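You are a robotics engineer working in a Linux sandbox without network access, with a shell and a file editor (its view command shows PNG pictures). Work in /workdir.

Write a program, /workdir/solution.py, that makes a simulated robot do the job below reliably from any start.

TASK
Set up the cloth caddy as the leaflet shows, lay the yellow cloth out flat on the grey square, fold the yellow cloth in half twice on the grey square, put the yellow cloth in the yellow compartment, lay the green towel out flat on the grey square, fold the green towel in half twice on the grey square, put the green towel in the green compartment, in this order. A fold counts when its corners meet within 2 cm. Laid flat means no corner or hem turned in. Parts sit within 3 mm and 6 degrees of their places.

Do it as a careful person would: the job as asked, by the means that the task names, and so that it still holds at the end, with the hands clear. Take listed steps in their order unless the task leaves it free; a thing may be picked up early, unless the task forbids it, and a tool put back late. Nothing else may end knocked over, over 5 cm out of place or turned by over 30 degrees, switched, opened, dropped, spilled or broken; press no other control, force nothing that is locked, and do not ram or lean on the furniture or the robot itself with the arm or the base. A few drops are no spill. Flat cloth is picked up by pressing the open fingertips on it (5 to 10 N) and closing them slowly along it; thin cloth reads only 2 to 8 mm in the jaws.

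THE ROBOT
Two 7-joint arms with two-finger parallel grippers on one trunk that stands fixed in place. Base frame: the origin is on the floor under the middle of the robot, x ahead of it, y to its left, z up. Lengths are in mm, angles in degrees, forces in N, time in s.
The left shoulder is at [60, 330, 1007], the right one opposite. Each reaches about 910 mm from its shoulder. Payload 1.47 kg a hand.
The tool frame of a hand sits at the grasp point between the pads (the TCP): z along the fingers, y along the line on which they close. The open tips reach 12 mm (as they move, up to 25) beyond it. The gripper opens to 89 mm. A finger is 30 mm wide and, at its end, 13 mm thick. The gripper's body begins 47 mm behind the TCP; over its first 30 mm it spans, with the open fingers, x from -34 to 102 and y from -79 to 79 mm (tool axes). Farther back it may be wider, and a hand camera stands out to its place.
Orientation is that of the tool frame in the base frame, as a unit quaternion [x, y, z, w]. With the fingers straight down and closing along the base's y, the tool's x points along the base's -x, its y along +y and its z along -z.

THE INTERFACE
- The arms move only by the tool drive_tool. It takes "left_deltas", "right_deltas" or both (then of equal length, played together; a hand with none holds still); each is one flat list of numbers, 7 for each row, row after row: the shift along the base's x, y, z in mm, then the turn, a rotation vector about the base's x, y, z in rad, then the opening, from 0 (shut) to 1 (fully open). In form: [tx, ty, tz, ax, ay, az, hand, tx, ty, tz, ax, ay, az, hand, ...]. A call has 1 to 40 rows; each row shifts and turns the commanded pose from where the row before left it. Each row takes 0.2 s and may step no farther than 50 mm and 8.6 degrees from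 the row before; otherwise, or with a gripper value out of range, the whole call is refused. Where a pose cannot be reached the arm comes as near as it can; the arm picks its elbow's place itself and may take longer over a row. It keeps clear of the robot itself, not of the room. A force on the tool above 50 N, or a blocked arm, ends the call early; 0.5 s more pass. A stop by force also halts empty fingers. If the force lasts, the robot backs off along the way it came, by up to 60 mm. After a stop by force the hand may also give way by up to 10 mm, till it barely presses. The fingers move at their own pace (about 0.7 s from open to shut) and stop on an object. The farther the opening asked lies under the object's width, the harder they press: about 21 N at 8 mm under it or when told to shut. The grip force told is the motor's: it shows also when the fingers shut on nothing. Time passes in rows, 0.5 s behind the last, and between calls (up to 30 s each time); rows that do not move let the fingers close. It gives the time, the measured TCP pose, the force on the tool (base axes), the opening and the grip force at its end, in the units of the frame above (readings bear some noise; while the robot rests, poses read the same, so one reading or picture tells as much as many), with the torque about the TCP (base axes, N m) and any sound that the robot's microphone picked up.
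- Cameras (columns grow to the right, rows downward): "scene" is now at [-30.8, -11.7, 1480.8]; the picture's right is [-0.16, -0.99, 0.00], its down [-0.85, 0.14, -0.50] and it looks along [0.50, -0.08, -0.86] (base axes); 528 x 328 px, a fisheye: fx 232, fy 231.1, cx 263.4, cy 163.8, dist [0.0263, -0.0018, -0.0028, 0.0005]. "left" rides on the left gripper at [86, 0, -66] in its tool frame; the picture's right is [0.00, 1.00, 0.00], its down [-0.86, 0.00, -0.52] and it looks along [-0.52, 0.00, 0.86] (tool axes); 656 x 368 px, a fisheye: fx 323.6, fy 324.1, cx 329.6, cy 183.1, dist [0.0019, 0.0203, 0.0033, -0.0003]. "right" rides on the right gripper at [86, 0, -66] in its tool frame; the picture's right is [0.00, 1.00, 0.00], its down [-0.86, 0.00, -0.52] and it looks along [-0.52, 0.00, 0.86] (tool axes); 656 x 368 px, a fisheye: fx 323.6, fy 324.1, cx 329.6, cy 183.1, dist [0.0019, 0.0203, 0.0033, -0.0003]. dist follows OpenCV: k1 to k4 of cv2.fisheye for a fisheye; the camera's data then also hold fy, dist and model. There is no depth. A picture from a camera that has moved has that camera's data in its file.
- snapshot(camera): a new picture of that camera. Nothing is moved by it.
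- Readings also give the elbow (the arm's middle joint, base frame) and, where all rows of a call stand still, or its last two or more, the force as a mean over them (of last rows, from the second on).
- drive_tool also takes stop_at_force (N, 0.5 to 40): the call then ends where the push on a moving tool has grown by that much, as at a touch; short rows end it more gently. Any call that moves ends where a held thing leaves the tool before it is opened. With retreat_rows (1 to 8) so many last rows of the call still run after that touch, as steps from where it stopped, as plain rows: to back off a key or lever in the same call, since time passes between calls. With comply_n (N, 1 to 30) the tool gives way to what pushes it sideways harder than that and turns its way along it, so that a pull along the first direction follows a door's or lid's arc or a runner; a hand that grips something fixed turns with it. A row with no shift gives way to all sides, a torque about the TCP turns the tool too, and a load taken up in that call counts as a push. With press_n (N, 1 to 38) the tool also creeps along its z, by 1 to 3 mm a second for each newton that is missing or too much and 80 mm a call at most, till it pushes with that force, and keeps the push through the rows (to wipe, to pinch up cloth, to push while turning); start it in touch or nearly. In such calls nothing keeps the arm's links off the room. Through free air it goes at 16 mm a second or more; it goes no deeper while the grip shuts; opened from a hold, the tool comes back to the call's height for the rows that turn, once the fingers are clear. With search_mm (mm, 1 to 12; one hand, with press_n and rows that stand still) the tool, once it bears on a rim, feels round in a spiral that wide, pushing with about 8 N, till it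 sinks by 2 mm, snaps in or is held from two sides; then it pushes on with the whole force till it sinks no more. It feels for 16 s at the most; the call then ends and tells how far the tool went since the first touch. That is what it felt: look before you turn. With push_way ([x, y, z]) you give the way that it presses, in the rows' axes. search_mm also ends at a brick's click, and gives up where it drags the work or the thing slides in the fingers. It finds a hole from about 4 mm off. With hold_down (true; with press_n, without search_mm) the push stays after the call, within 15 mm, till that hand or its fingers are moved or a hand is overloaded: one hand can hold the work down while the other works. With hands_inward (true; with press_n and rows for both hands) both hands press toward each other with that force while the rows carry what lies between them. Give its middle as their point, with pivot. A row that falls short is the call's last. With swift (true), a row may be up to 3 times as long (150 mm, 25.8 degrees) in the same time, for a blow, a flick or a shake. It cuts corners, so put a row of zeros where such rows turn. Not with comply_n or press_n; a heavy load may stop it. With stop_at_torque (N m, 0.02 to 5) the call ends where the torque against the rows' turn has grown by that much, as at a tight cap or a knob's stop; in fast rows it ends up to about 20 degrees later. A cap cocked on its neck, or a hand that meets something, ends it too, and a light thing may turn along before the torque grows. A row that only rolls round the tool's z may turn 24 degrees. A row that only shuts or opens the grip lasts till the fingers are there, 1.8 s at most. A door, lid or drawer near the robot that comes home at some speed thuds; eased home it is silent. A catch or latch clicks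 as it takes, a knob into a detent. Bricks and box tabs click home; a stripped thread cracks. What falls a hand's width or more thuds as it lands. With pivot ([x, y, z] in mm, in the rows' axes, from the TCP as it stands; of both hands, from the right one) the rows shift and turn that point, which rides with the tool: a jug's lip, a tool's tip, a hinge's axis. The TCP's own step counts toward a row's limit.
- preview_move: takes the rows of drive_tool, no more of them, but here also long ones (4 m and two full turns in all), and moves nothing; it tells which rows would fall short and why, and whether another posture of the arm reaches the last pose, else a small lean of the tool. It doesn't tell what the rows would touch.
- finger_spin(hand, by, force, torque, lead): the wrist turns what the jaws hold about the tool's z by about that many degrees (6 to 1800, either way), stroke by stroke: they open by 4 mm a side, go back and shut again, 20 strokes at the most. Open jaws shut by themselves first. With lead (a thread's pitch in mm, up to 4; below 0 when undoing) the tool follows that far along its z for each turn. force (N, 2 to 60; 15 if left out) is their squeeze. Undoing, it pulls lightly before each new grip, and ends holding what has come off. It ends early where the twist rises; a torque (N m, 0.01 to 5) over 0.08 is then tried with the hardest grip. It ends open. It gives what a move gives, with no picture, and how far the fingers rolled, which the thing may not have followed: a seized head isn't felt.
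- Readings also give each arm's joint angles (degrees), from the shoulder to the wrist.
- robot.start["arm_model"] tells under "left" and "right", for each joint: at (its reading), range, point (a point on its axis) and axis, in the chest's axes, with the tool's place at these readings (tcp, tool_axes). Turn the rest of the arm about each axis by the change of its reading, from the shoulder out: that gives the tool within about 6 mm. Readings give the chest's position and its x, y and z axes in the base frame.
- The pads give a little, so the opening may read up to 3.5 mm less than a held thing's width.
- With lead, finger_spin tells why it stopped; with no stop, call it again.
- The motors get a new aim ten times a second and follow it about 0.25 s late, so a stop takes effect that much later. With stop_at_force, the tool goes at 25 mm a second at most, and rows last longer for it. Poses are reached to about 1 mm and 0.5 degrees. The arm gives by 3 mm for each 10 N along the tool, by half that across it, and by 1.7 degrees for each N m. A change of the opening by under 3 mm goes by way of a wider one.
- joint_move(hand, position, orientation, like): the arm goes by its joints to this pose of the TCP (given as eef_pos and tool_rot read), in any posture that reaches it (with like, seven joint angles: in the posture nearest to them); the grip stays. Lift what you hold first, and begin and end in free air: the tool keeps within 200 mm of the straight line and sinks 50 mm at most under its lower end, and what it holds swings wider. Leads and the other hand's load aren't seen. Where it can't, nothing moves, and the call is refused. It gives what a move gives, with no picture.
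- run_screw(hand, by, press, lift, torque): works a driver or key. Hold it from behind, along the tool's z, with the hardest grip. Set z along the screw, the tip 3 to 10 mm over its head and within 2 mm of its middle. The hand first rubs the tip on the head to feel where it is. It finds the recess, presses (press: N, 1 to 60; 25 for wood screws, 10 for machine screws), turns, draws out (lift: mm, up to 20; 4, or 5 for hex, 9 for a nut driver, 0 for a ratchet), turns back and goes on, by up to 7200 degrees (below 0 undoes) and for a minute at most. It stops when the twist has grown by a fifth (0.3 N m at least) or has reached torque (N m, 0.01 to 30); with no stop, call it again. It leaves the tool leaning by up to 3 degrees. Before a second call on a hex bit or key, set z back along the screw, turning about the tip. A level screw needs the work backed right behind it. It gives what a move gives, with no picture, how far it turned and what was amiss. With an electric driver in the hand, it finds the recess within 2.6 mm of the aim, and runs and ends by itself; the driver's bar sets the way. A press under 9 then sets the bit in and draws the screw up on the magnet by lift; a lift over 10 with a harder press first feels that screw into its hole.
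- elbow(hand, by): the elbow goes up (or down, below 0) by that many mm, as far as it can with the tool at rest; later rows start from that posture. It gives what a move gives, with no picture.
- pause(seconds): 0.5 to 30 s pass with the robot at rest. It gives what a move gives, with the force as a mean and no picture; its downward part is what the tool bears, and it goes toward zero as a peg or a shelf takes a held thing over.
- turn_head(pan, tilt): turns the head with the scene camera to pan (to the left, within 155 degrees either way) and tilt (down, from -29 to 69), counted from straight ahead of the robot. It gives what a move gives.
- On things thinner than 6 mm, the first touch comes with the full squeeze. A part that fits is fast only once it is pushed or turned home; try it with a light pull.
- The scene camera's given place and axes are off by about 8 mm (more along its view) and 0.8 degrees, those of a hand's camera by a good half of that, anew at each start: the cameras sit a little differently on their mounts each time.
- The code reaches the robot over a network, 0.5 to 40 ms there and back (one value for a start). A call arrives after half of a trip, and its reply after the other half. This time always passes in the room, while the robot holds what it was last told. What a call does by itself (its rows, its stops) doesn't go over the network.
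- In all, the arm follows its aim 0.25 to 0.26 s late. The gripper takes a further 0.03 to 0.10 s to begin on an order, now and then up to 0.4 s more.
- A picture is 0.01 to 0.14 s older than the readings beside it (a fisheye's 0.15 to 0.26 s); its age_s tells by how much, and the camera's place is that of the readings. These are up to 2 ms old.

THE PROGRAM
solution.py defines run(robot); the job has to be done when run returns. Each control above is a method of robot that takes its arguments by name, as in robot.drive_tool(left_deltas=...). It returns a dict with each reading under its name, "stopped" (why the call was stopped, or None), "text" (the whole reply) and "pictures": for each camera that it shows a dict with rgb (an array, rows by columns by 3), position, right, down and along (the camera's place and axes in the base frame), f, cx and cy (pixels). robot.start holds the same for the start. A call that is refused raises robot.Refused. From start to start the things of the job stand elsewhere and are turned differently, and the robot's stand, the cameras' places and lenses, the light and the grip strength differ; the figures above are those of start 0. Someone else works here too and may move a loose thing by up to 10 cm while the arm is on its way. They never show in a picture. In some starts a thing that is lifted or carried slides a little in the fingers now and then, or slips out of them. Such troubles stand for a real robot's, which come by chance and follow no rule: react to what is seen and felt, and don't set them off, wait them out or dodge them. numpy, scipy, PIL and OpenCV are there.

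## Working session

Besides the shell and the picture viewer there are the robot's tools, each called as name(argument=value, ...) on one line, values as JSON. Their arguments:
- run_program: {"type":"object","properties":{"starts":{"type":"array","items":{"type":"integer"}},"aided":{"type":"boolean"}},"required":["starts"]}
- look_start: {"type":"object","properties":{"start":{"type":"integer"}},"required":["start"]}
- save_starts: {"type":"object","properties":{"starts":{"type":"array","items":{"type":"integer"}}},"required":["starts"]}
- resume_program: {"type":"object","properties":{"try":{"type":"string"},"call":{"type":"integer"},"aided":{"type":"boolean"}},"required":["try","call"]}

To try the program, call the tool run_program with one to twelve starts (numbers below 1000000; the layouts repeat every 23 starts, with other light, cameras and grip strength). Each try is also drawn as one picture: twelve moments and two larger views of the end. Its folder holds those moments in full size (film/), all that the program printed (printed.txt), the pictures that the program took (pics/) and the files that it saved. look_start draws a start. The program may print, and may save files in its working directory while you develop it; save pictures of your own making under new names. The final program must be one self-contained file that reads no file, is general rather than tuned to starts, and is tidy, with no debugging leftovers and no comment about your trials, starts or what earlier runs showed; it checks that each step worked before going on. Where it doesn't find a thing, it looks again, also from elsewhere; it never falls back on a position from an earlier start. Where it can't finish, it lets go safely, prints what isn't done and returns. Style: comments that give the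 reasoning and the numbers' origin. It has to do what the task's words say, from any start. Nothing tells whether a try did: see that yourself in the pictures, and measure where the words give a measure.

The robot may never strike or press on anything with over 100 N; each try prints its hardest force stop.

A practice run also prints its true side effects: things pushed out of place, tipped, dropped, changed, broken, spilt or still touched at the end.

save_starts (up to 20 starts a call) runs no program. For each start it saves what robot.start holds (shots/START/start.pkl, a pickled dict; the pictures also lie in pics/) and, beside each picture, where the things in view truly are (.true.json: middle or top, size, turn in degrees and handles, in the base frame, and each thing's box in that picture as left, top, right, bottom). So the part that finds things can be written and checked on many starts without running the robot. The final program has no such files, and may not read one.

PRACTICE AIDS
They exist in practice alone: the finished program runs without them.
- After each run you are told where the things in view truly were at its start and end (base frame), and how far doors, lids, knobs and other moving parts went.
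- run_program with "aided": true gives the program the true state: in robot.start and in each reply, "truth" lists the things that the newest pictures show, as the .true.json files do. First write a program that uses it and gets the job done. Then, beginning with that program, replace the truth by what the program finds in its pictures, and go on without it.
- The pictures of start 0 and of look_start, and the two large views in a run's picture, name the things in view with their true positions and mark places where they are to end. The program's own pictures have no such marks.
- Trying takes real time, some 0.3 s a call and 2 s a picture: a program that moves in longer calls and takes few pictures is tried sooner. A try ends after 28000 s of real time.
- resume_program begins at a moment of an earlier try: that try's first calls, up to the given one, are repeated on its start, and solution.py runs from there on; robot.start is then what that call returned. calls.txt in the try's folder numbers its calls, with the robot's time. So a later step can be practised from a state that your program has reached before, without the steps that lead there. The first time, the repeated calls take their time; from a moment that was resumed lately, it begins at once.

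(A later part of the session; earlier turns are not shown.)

View /workdir/dev/m.png

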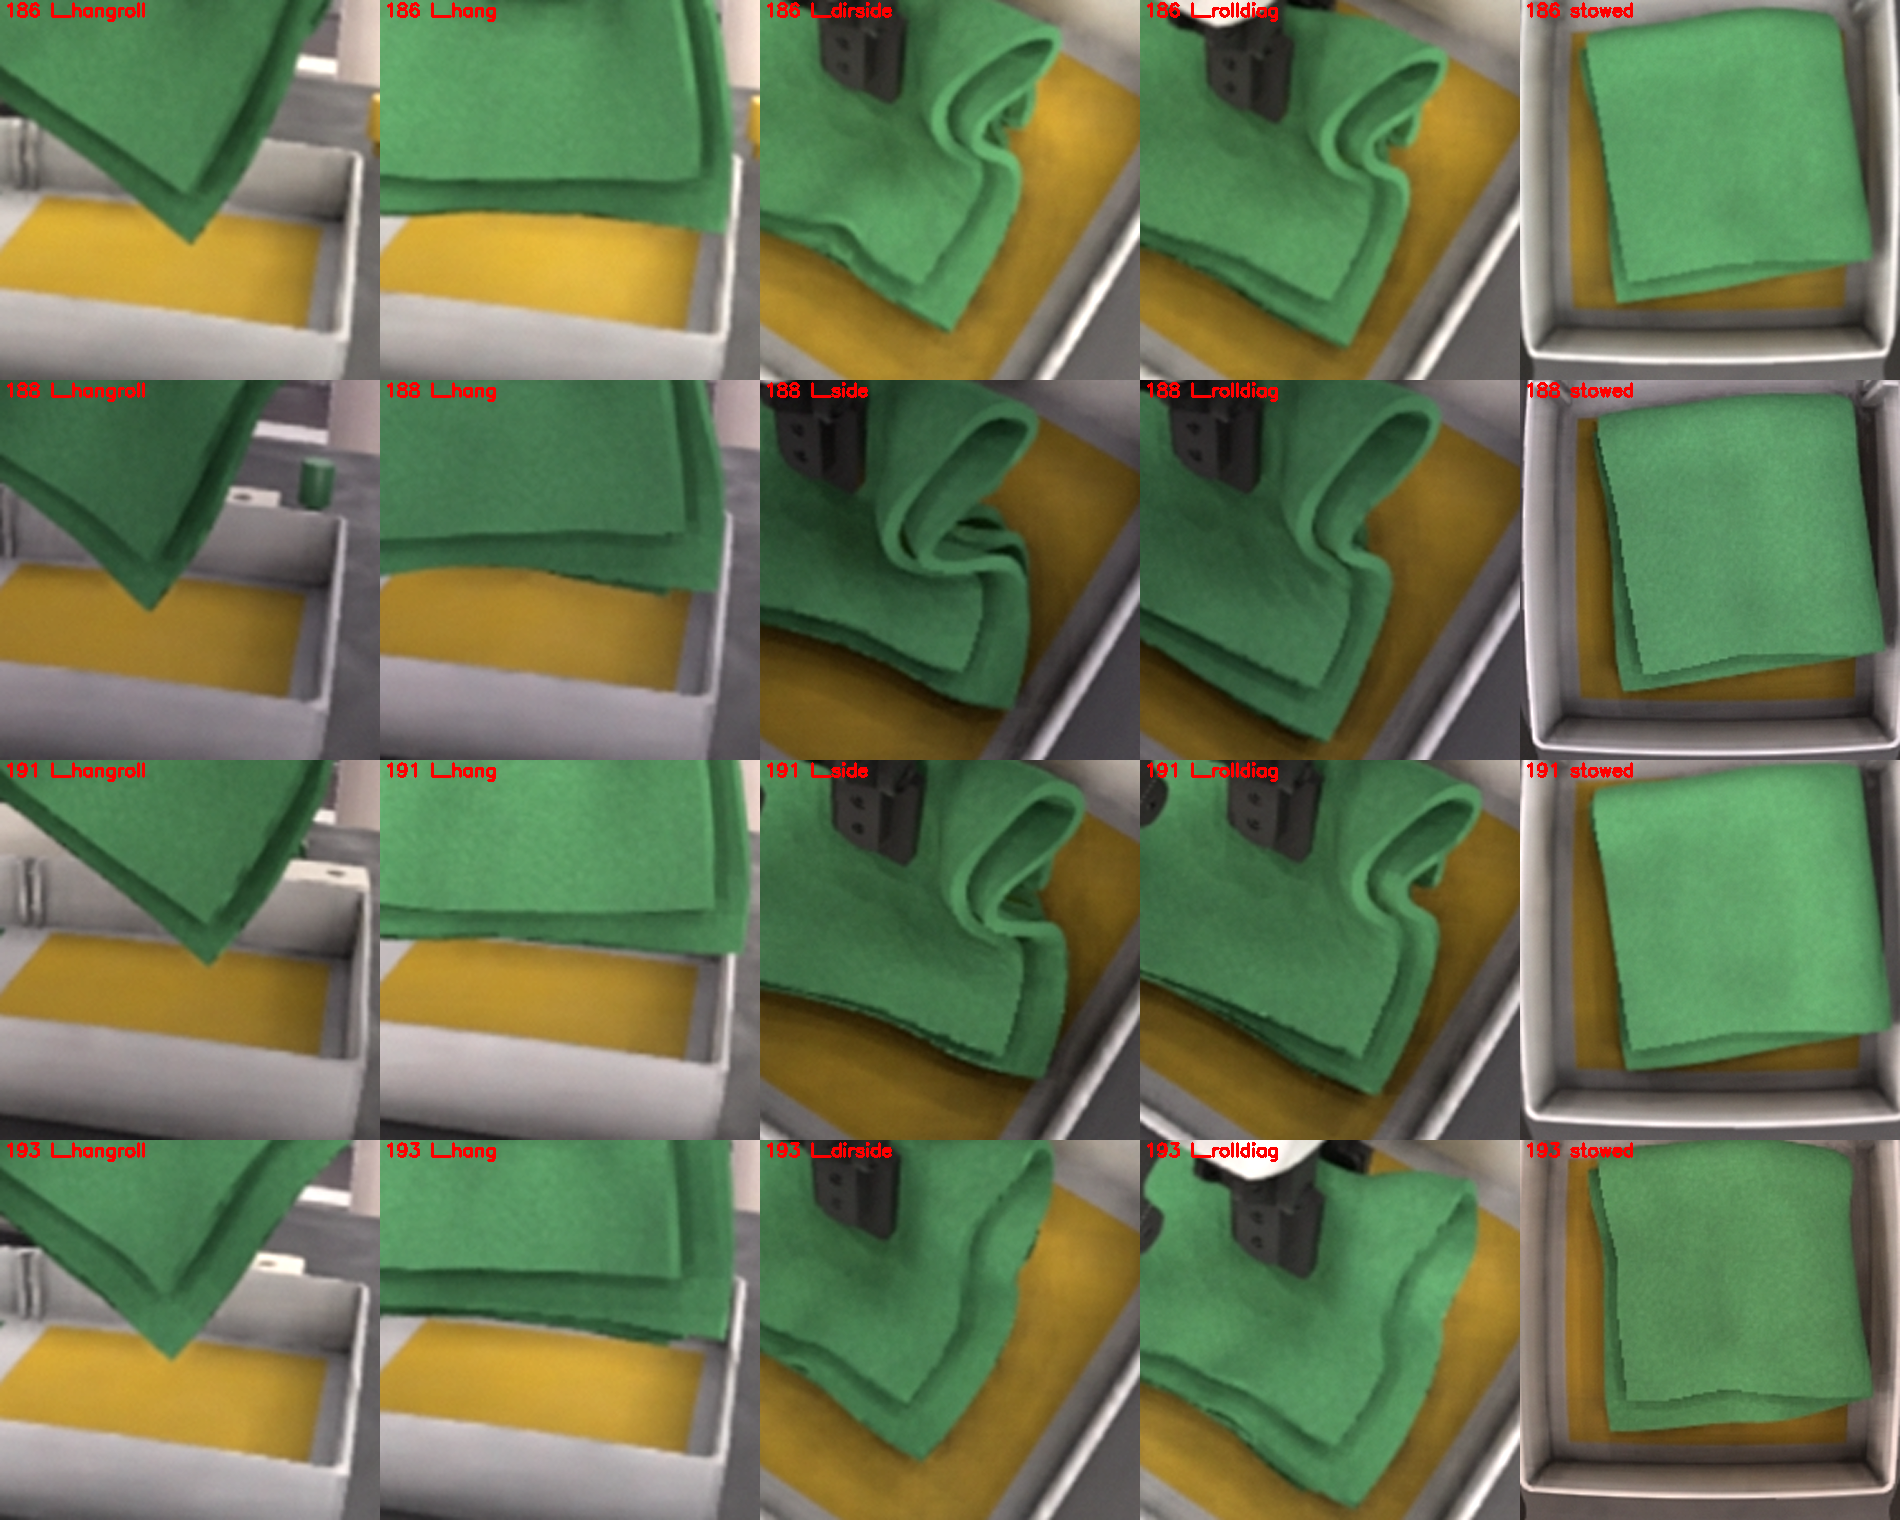

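```bash
cd /workdir; for d in runs/03[0245]_start*; do awk -v d=$d '/  scoop/{j=$2;o=$NF} /STEP yellow 4/{printf "%s:%s/%s/%s ", substr(d,6,3) substr(d,15), j,o,$4}' $d/log.txt; done; echo; for d in runs/03[0245]_start*; do awk -v d=$d '/  scoop/{j=$2;o=$NF} /STEP green 2/{printf "%s/%s/%s ", j,o,$4}' $d/log.txt; done; echo; python3 - <<'E'
import pickle,glob,cv2,numpy as np
ims=[]
for n in range(23,35):
    f=glob.glob(f'/workdir/runs/036_start161/snap_{n:03d}_*')[0]; s=pickle.load(open(f,'rb')); im=cv2.resize(np.ascontiguousarray(s['pic']['rgb'][...,::-1]),(492,276)); cv2.putText(im,f'{n} {f.split("_")[-1][:-4]} t={s["last"]["time"]:.0f}',(4,16),0,0.6,(0,0,255),2); ims.append(im)
cv2.imwrite('/workdir/dev/m.png',np.vstack([np.hstack(ims[i:i+4]) for i in (0,4,8)]))
E
grep -l "unhook [lr]" runs/0*/log.txt; grep -H "STOP" runs/03*/log.txt | grep -v 036_start161 | cut -c1-170
```

```text
030100:47/8.8/True 030101:47/8.1/True 030102:47/8.4/True 030103:47/8.8/True 030104:47/8.5/True 030105:47/8.7/True 030106:47/8.5/True 030107:47/8.5/True 030109:47/3.5/False 030109:53/6.2/True 030111:47/8.8/True 035148:47/8.5/True 035149:47/8.9/True 035150:47/13.9/False 035150:53/6.5/False 035150:44/10.2/True 035151:47/13.8/False 035151:53/6.8/True 035152:47/8.5/True 035155:47/8.8/True 035156:47/6.6/True 035157:47/6.0/False 035157:53/6.5/False 035157:44/6.9/True 
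47/10.4/True 47/10.5/True 47/12.8/True 47/8.4/True 47/7.4/False 53/7.6/False 47/7.1/False 53/7.6/False 47/7.9/False 53/8.3/True 47/7.0/False 53/7.6/False 47/5.7/False 53/8.3/True 47/11.6/True 47/10.0/True 47/8.5/True 46/5.6/True 46/12.4/True 46/11.2/True 46/10.5/True 46/6.9/True 46/10.1/True 46/9.9/True 46/10.0/True 46/10.1/True 
runs/032_start127/log.txt
runs/032_start133/log.txt
runs/036_start161/log.txt
runs/030_start100/log.txt:   STOP 109 stopped in row 4 (right hand): it sank and bears again, or is held from two sides; the commanded pose is now the measured one
runs/030_start102/log.txt:   STOP 114 stopped in row 4 (right hand): it sank and bears again, or is held from two sides; the commanded pose is now the measured one
runs/030_start103/log.txt:   STOP 89 stopped in row 4 (right hand): it sank and bears again, or is held from two sides; the commanded pose is now the measured one
runs/030_start103/log.txt:   STOP 116 stopped in row 4 (right hand): it sank and bears again, or is held from two sides; the commanded pose is now the measured one
runs/030_start104/log.txt:   STOP 83 stopped in row 4 (right hand): it sank and bears again, or is held from two sides; the commanded pose is now the measured one
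runs/030_start104/log.txt:   STOP 108 stopped in row 4 (right hand): it sank and bears again, or is held from two sides; the commanded pose is now the measured one
runs/030_start105/log.txt:   STOP 82 stopped in row 4 (right hand): it sank and bears again, or is held from two sides; the commanded pose is now the measured one
runs/030_start105/log.txt:   STOP 92 stopped in row 4 (right hand): it sank and bears again, or is held from two sides; the commanded pose is now the measured one
runs/030_start105/log.txt:   STOP 117 stopped in row 4 (right hand): it sank and bears again, or is held from two sides; the commanded pose is now the measured one
runs/030_start106/log.txt:   STOP 84 stopped in row 4 (right hand): it sank and bears again, or is held from two sides; the commanded pose is now the measured one
runs/030_start106/log.txt:   STOP 113 stopped in row 4 (right hand): it sank and bears again, or is held from two sides; the commanded pose is now the measured one
runs/030_start107/log.txt:   STOP 80 stopped in row 4 (right hand): it sank and bears again, or is held from two sides; the commanded pose is now the measured one
runs/030_start107/log.txt:   STOP 137 stopped in row 4 (right hand): it sank and bears again, or is held from two sides; the commanded pose is now the measured one
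runs/030_start108/log.txt:   STOP 110 stopped in row 4 (right hand): it sank and bears again, or is held from two sides; the commanded pose is now the measured one
runs/030_start109/log.txt:   STOP 81 stopped in row 4 (right hand): it sank and bears again, or is held from two sides; the commanded pose is now the measured one
runs/030_start110/log.txt:   STOP 82 stopped in row 4 (right hand): it sank and bears again, or is held from two sides; the commanded pose is now the measured one
runs/030_start110/log.txt:   STOP 108 stopped in row 4 (right hand): it sank and bears again, or is held from two sides; the commanded pose is now the measured one
runs/030_start111/log.txt:   STOP 79 stopped in row 4 (right hand): it sank and bears again, or is held from two sides; the commanded pose is now the measured one
runs/031_start112/log.txt:   STOP 395 stopped in row 5 (right hand): the force on the tool passed its limit at 50 N (the readings are from after the stop); the commanded 
runs/031_start116/log.txt:   STOP 161 stopped in row 5 (right hand): the force on the tool passed its limit at 50 N (the readings are from after the stop); the commanded 
runs/031_start116/log.txt:   STOP 183 stopped in row 3 (right hand): the force on the tool passed its limit at 50 N (the readings are from after the stop); the commanded 
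runs/031_start116/log.txt:   STOP 516 stopped in row 3 (left hand): the arm was blocked (arm near the robot's body); the commanded pose is now the measured one
runs/031_start117/log.txt:   STOP 532 stopped in row 4 (right hand): the force on the tool passed its limit at 50 N (the readings are from after the stop); the commanded 
runs/031_start119/log.txt:   STOP 461 stopped in row 5 (right hand): the force on the tool passed its limit at 50 N (the readings are from after the stop); the commanded 
runs/031_start121/log.txt:   STOP 320 stopped in row 19 (right hand): the force on the tool passed its limit at 55 N (the readings are from after the stop); the commanded
runs/032_start124/log.txt:   STOP 186 stopped in row 5 (right hand): the force on the tool passed its limit at 50 N (the readings are from after the stop); the commanded 
runs/032_start125/log.txt:   STOP 83 stopped in row 3 (left hand): the held thing left the tool; the commanded pose is now the measured one
runs/032_start125/log.txt:   STOP 84 stopped in row 1 (left hand): the held thing left the tool; the commanded pose is now the measured one
runs/032_start126/log.txt:   STOP 126 stopped in row 6 (right hand): the force on the tool passed its limit at 50 N (the readings are from after the stop); the commanded 
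runs/032_start126/log.txt:   STOP 214 stopped in row 6 (right hand): the force on the tool passed its limit at 50 N (the readings are from after the stop); the commanded 
runs/033_start136/log.txt:   STOP 85 stopped in row 4 (right hand): it sank and bears again, or is held from two sides; the commanded pose is now the measured one
runs/033_start136/log.txt:   STOP 113 stopped in row 4 (right hand): it sank and bears again, or is held from two sides; the commanded pose is now the measured one
runs/033_start137/log.txt:   STOP 95 stopped in row 4 (right hand): it sank and bears again, or is held from two sides; the commanded pose is now the measured one
runs/033_start137/log.txt:   STOP 123 stopped in row 4 (right hand): it sank and bears again, or is held from two sides; the commanded pose is now the measured one
runs/033_start138/log.txt:   STOP 87 stopped in row 4 (right hand): it sank and bears again, or is held from two sides; the commanded pose is now the measured one
runs/033_start138/log.txt:   STOP 115 stopped in row 4 (right hand): it sank and bears again, or is held from two sides; the commanded pose is now the measured one
runs/033_start138/log.txt:   STOP 124 stopped in row 4 (right hand): it sank and bears again, or is held from two sides; the commanded pose is now the measured one
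runs/033_start140/log.txt:   STOP 78 stopped in row 4 (right hand): it sank and bears again, or is held from two sides; the commanded pose is now the measured one
runs/033_start140/log.txt:   STOP 132 stopped in row 4 (right hand): it sank and bears again, or is held from two sides; the commanded pose is now the measured one
runs/033_start141/log.txt:   STOP 104 stopped in row 4 (right hand): it sank and bears again, or is held from two sides; the commanded pose is now the measured one
runs/033_start141/log.txt:   STOP 166 stopped in row 4 (right hand): it sank and bears again, or is held from two sides; the commanded pose is now the measured one
runs/033_start141/log.txt:   STOP 175 stopped in row 4 (right hand): it sank and bears again, or is held from two sides; the commanded pose is now the measured one
runs/033_start142/log.txt:   STOP 81 stopped in row 4 (right hand): it sank and bears again, or is held from two sides; the commanded pose is now the measured one
runs/033_start142/log.txt:   STOP 252 stopped in row 3 (left hand): the held thing left the tool; the commanded pose is now the measured one
runs/033_start144/log.txt:   STOP 106 stopped in row 7 (right hand): the held thing left the tool; the commanded pose is now the measured one
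runs/033_start145/log.txt:   STOP 82 stopped in row 4 (right hand): it sank and bears again, or is held from two sides; the commanded pose is now the measured one
runs/033_start145/log.txt:   STOP 137 stopped in row 4 (right hand): it sank and bears again, or is held from two sides; the commanded pose is now the measured one
runs/033_start146/log.txt:   STOP 86 stopped in row 2 (right hand): the force on the tool passed its limit at 50 N (the readings are from after the stop); the commanded p
runs/033_start146/log.txt:   STOP 120 stopped in row 4 (right hand): it sank and bears again, or is held from two sides; the commanded pose is now the measured one
runs/033_start146/log.txt:   STOP 149 stopped in row 4 (right hand): it sank and bears again, or is held from two sides; the commanded pose is now the measured one
runs/033_start147/log.txt:   STOP 82 stopped in row 4 (right hand): it sank and bears again, or is held from two sides; the commanded pose is now the measured one
runs/033_start147/log.txt:   STOP 109 stopped in row 4 (right hand): it sank and bears again, or is held from two sides; the commanded pose is now the measured one
runs/034_start102/log.txt:   STOP 47 stopped in row 3 (right hand): the held thing left the tool; the commanded pose is now the measured one
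runs/034_start106/log.txt:   STOP 59 stopped in row 4 (right hand): the held thing left the tool; the commanded pose is now the measured one
runs/034_start106/log.txt:   STOP 79 stopped in row 4 (left hand): the held thing left the tool; the commanded pose is now the measured one
runs/034_start107/log.txt:   STOP 43 stopped in row 7 (right hand): the held thing left the tool; the commanded pose is now the measured one
runs/034_start107/log.txt:   STOP 75 stopped in row 4 (left hand): the held thing left the tool; the commanded pose is now the measured one
runs/034_start107/log.txt:   STOP 84 stopped in row 4 (left hand): the held thing left the tool; the commanded pose is now the measured one
runs/035_start148/log.txt:   STOP 84 stopped in row 4 (right hand): it sank and bears again, or is held from two sides; the commanded pose is now the measured one
runs/035_start148/log.txt:   STOP 112 stopped in row 4 (right hand): it sank and bears again, or is held from two sides; the commanded pose is now the measured one
runs/035_start149/log.txt:   STOP 117 stopped in row 4 (right hand): it sank and bears again, or is held from two sides; the commanded pose is now the measured one
runs/035_start149/log.txt:   STOP 145 stopped in row 4 (right hand): it sank and bears again, or is held from two sides; the commanded pose is now the measured one
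runs/035_start150/log.txt:   STOP 112 stopped in row 4 (right hand): it sank and bears again, or is held from two sides; the commanded pose is now the measured one
runs/035_start151/log.txt:   STOP 82 stopped in row 4 (right hand): it sank and bears again, or is held from two sides; the commanded pose is now the measured one
runs/035_start151/log.txt:   STOP 108 stopped in row 4 (right hand): it sank and bears again, or is held from two sides; the commanded pose is now the measured one
runs/035_start152/log.txt:   STOP 110 stopped in row 4 (right hand): it sank and bears again, or is held from two sides; the commanded pose is now the measured one
runs/035_start153/log.txt:   STOP 84 stopped in row 4 (right hand): it sank and bears again, or is held from two sides; the commanded pose is now the measured one
runs/035_start155/log.txt:   STOP 82 stopped in row 4 (right hand): it sank and bears again, or is held from two sides; the commanded pose is now the measured one
runs/035_start155/log.txt:   STOP 110 stopped in row 4 (right hand): it sank and bears again, or is held from two sides; the commanded pose is now the measured one
runs/035_start156/log.txt:   STOP 85 stopped in row 4 (right hand): it sank and bears again, or is held from two sides; the commanded pose is now the measured one
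runs/035_start156/log.txt:   STOP 109 stopped in row 16 (right hand): the held thing left the tool; the commanded pose is now the measured one
runs/035_start156/log.txt:   STOP 205 stopped in row 4 (right hand): it sank and bears again, or is held from two sides; the commanded pose is now the measured one
runs/035_start157/log.txt:   STOP 84 stopped in row 4 (right hand): it sank and bears again, or is held from two sides; the commanded pose is now the measured one
runs/035_start159/log.txt:   STOP 84 stopped in row 4 (right hand): it sank and bears again, or is held from two sides; the commanded pose is now the measured one
runs/035_start159/log.txt:   STOP 114 stopped in row 4 (right hand): it sank and bears again, or is held from two sides; the commanded pose is now the measured one
runs/036_start153/log.txt:   STOP 271 stopped in row 10 (right hand): the held thing left the tool; the commanded pose is now the measured one
runs/036_start154/log.txt:   STOP 88 stopped in row 4 (right hand): it sank and bears again, or is held from two sides; the commanded pose is now the measured one
```

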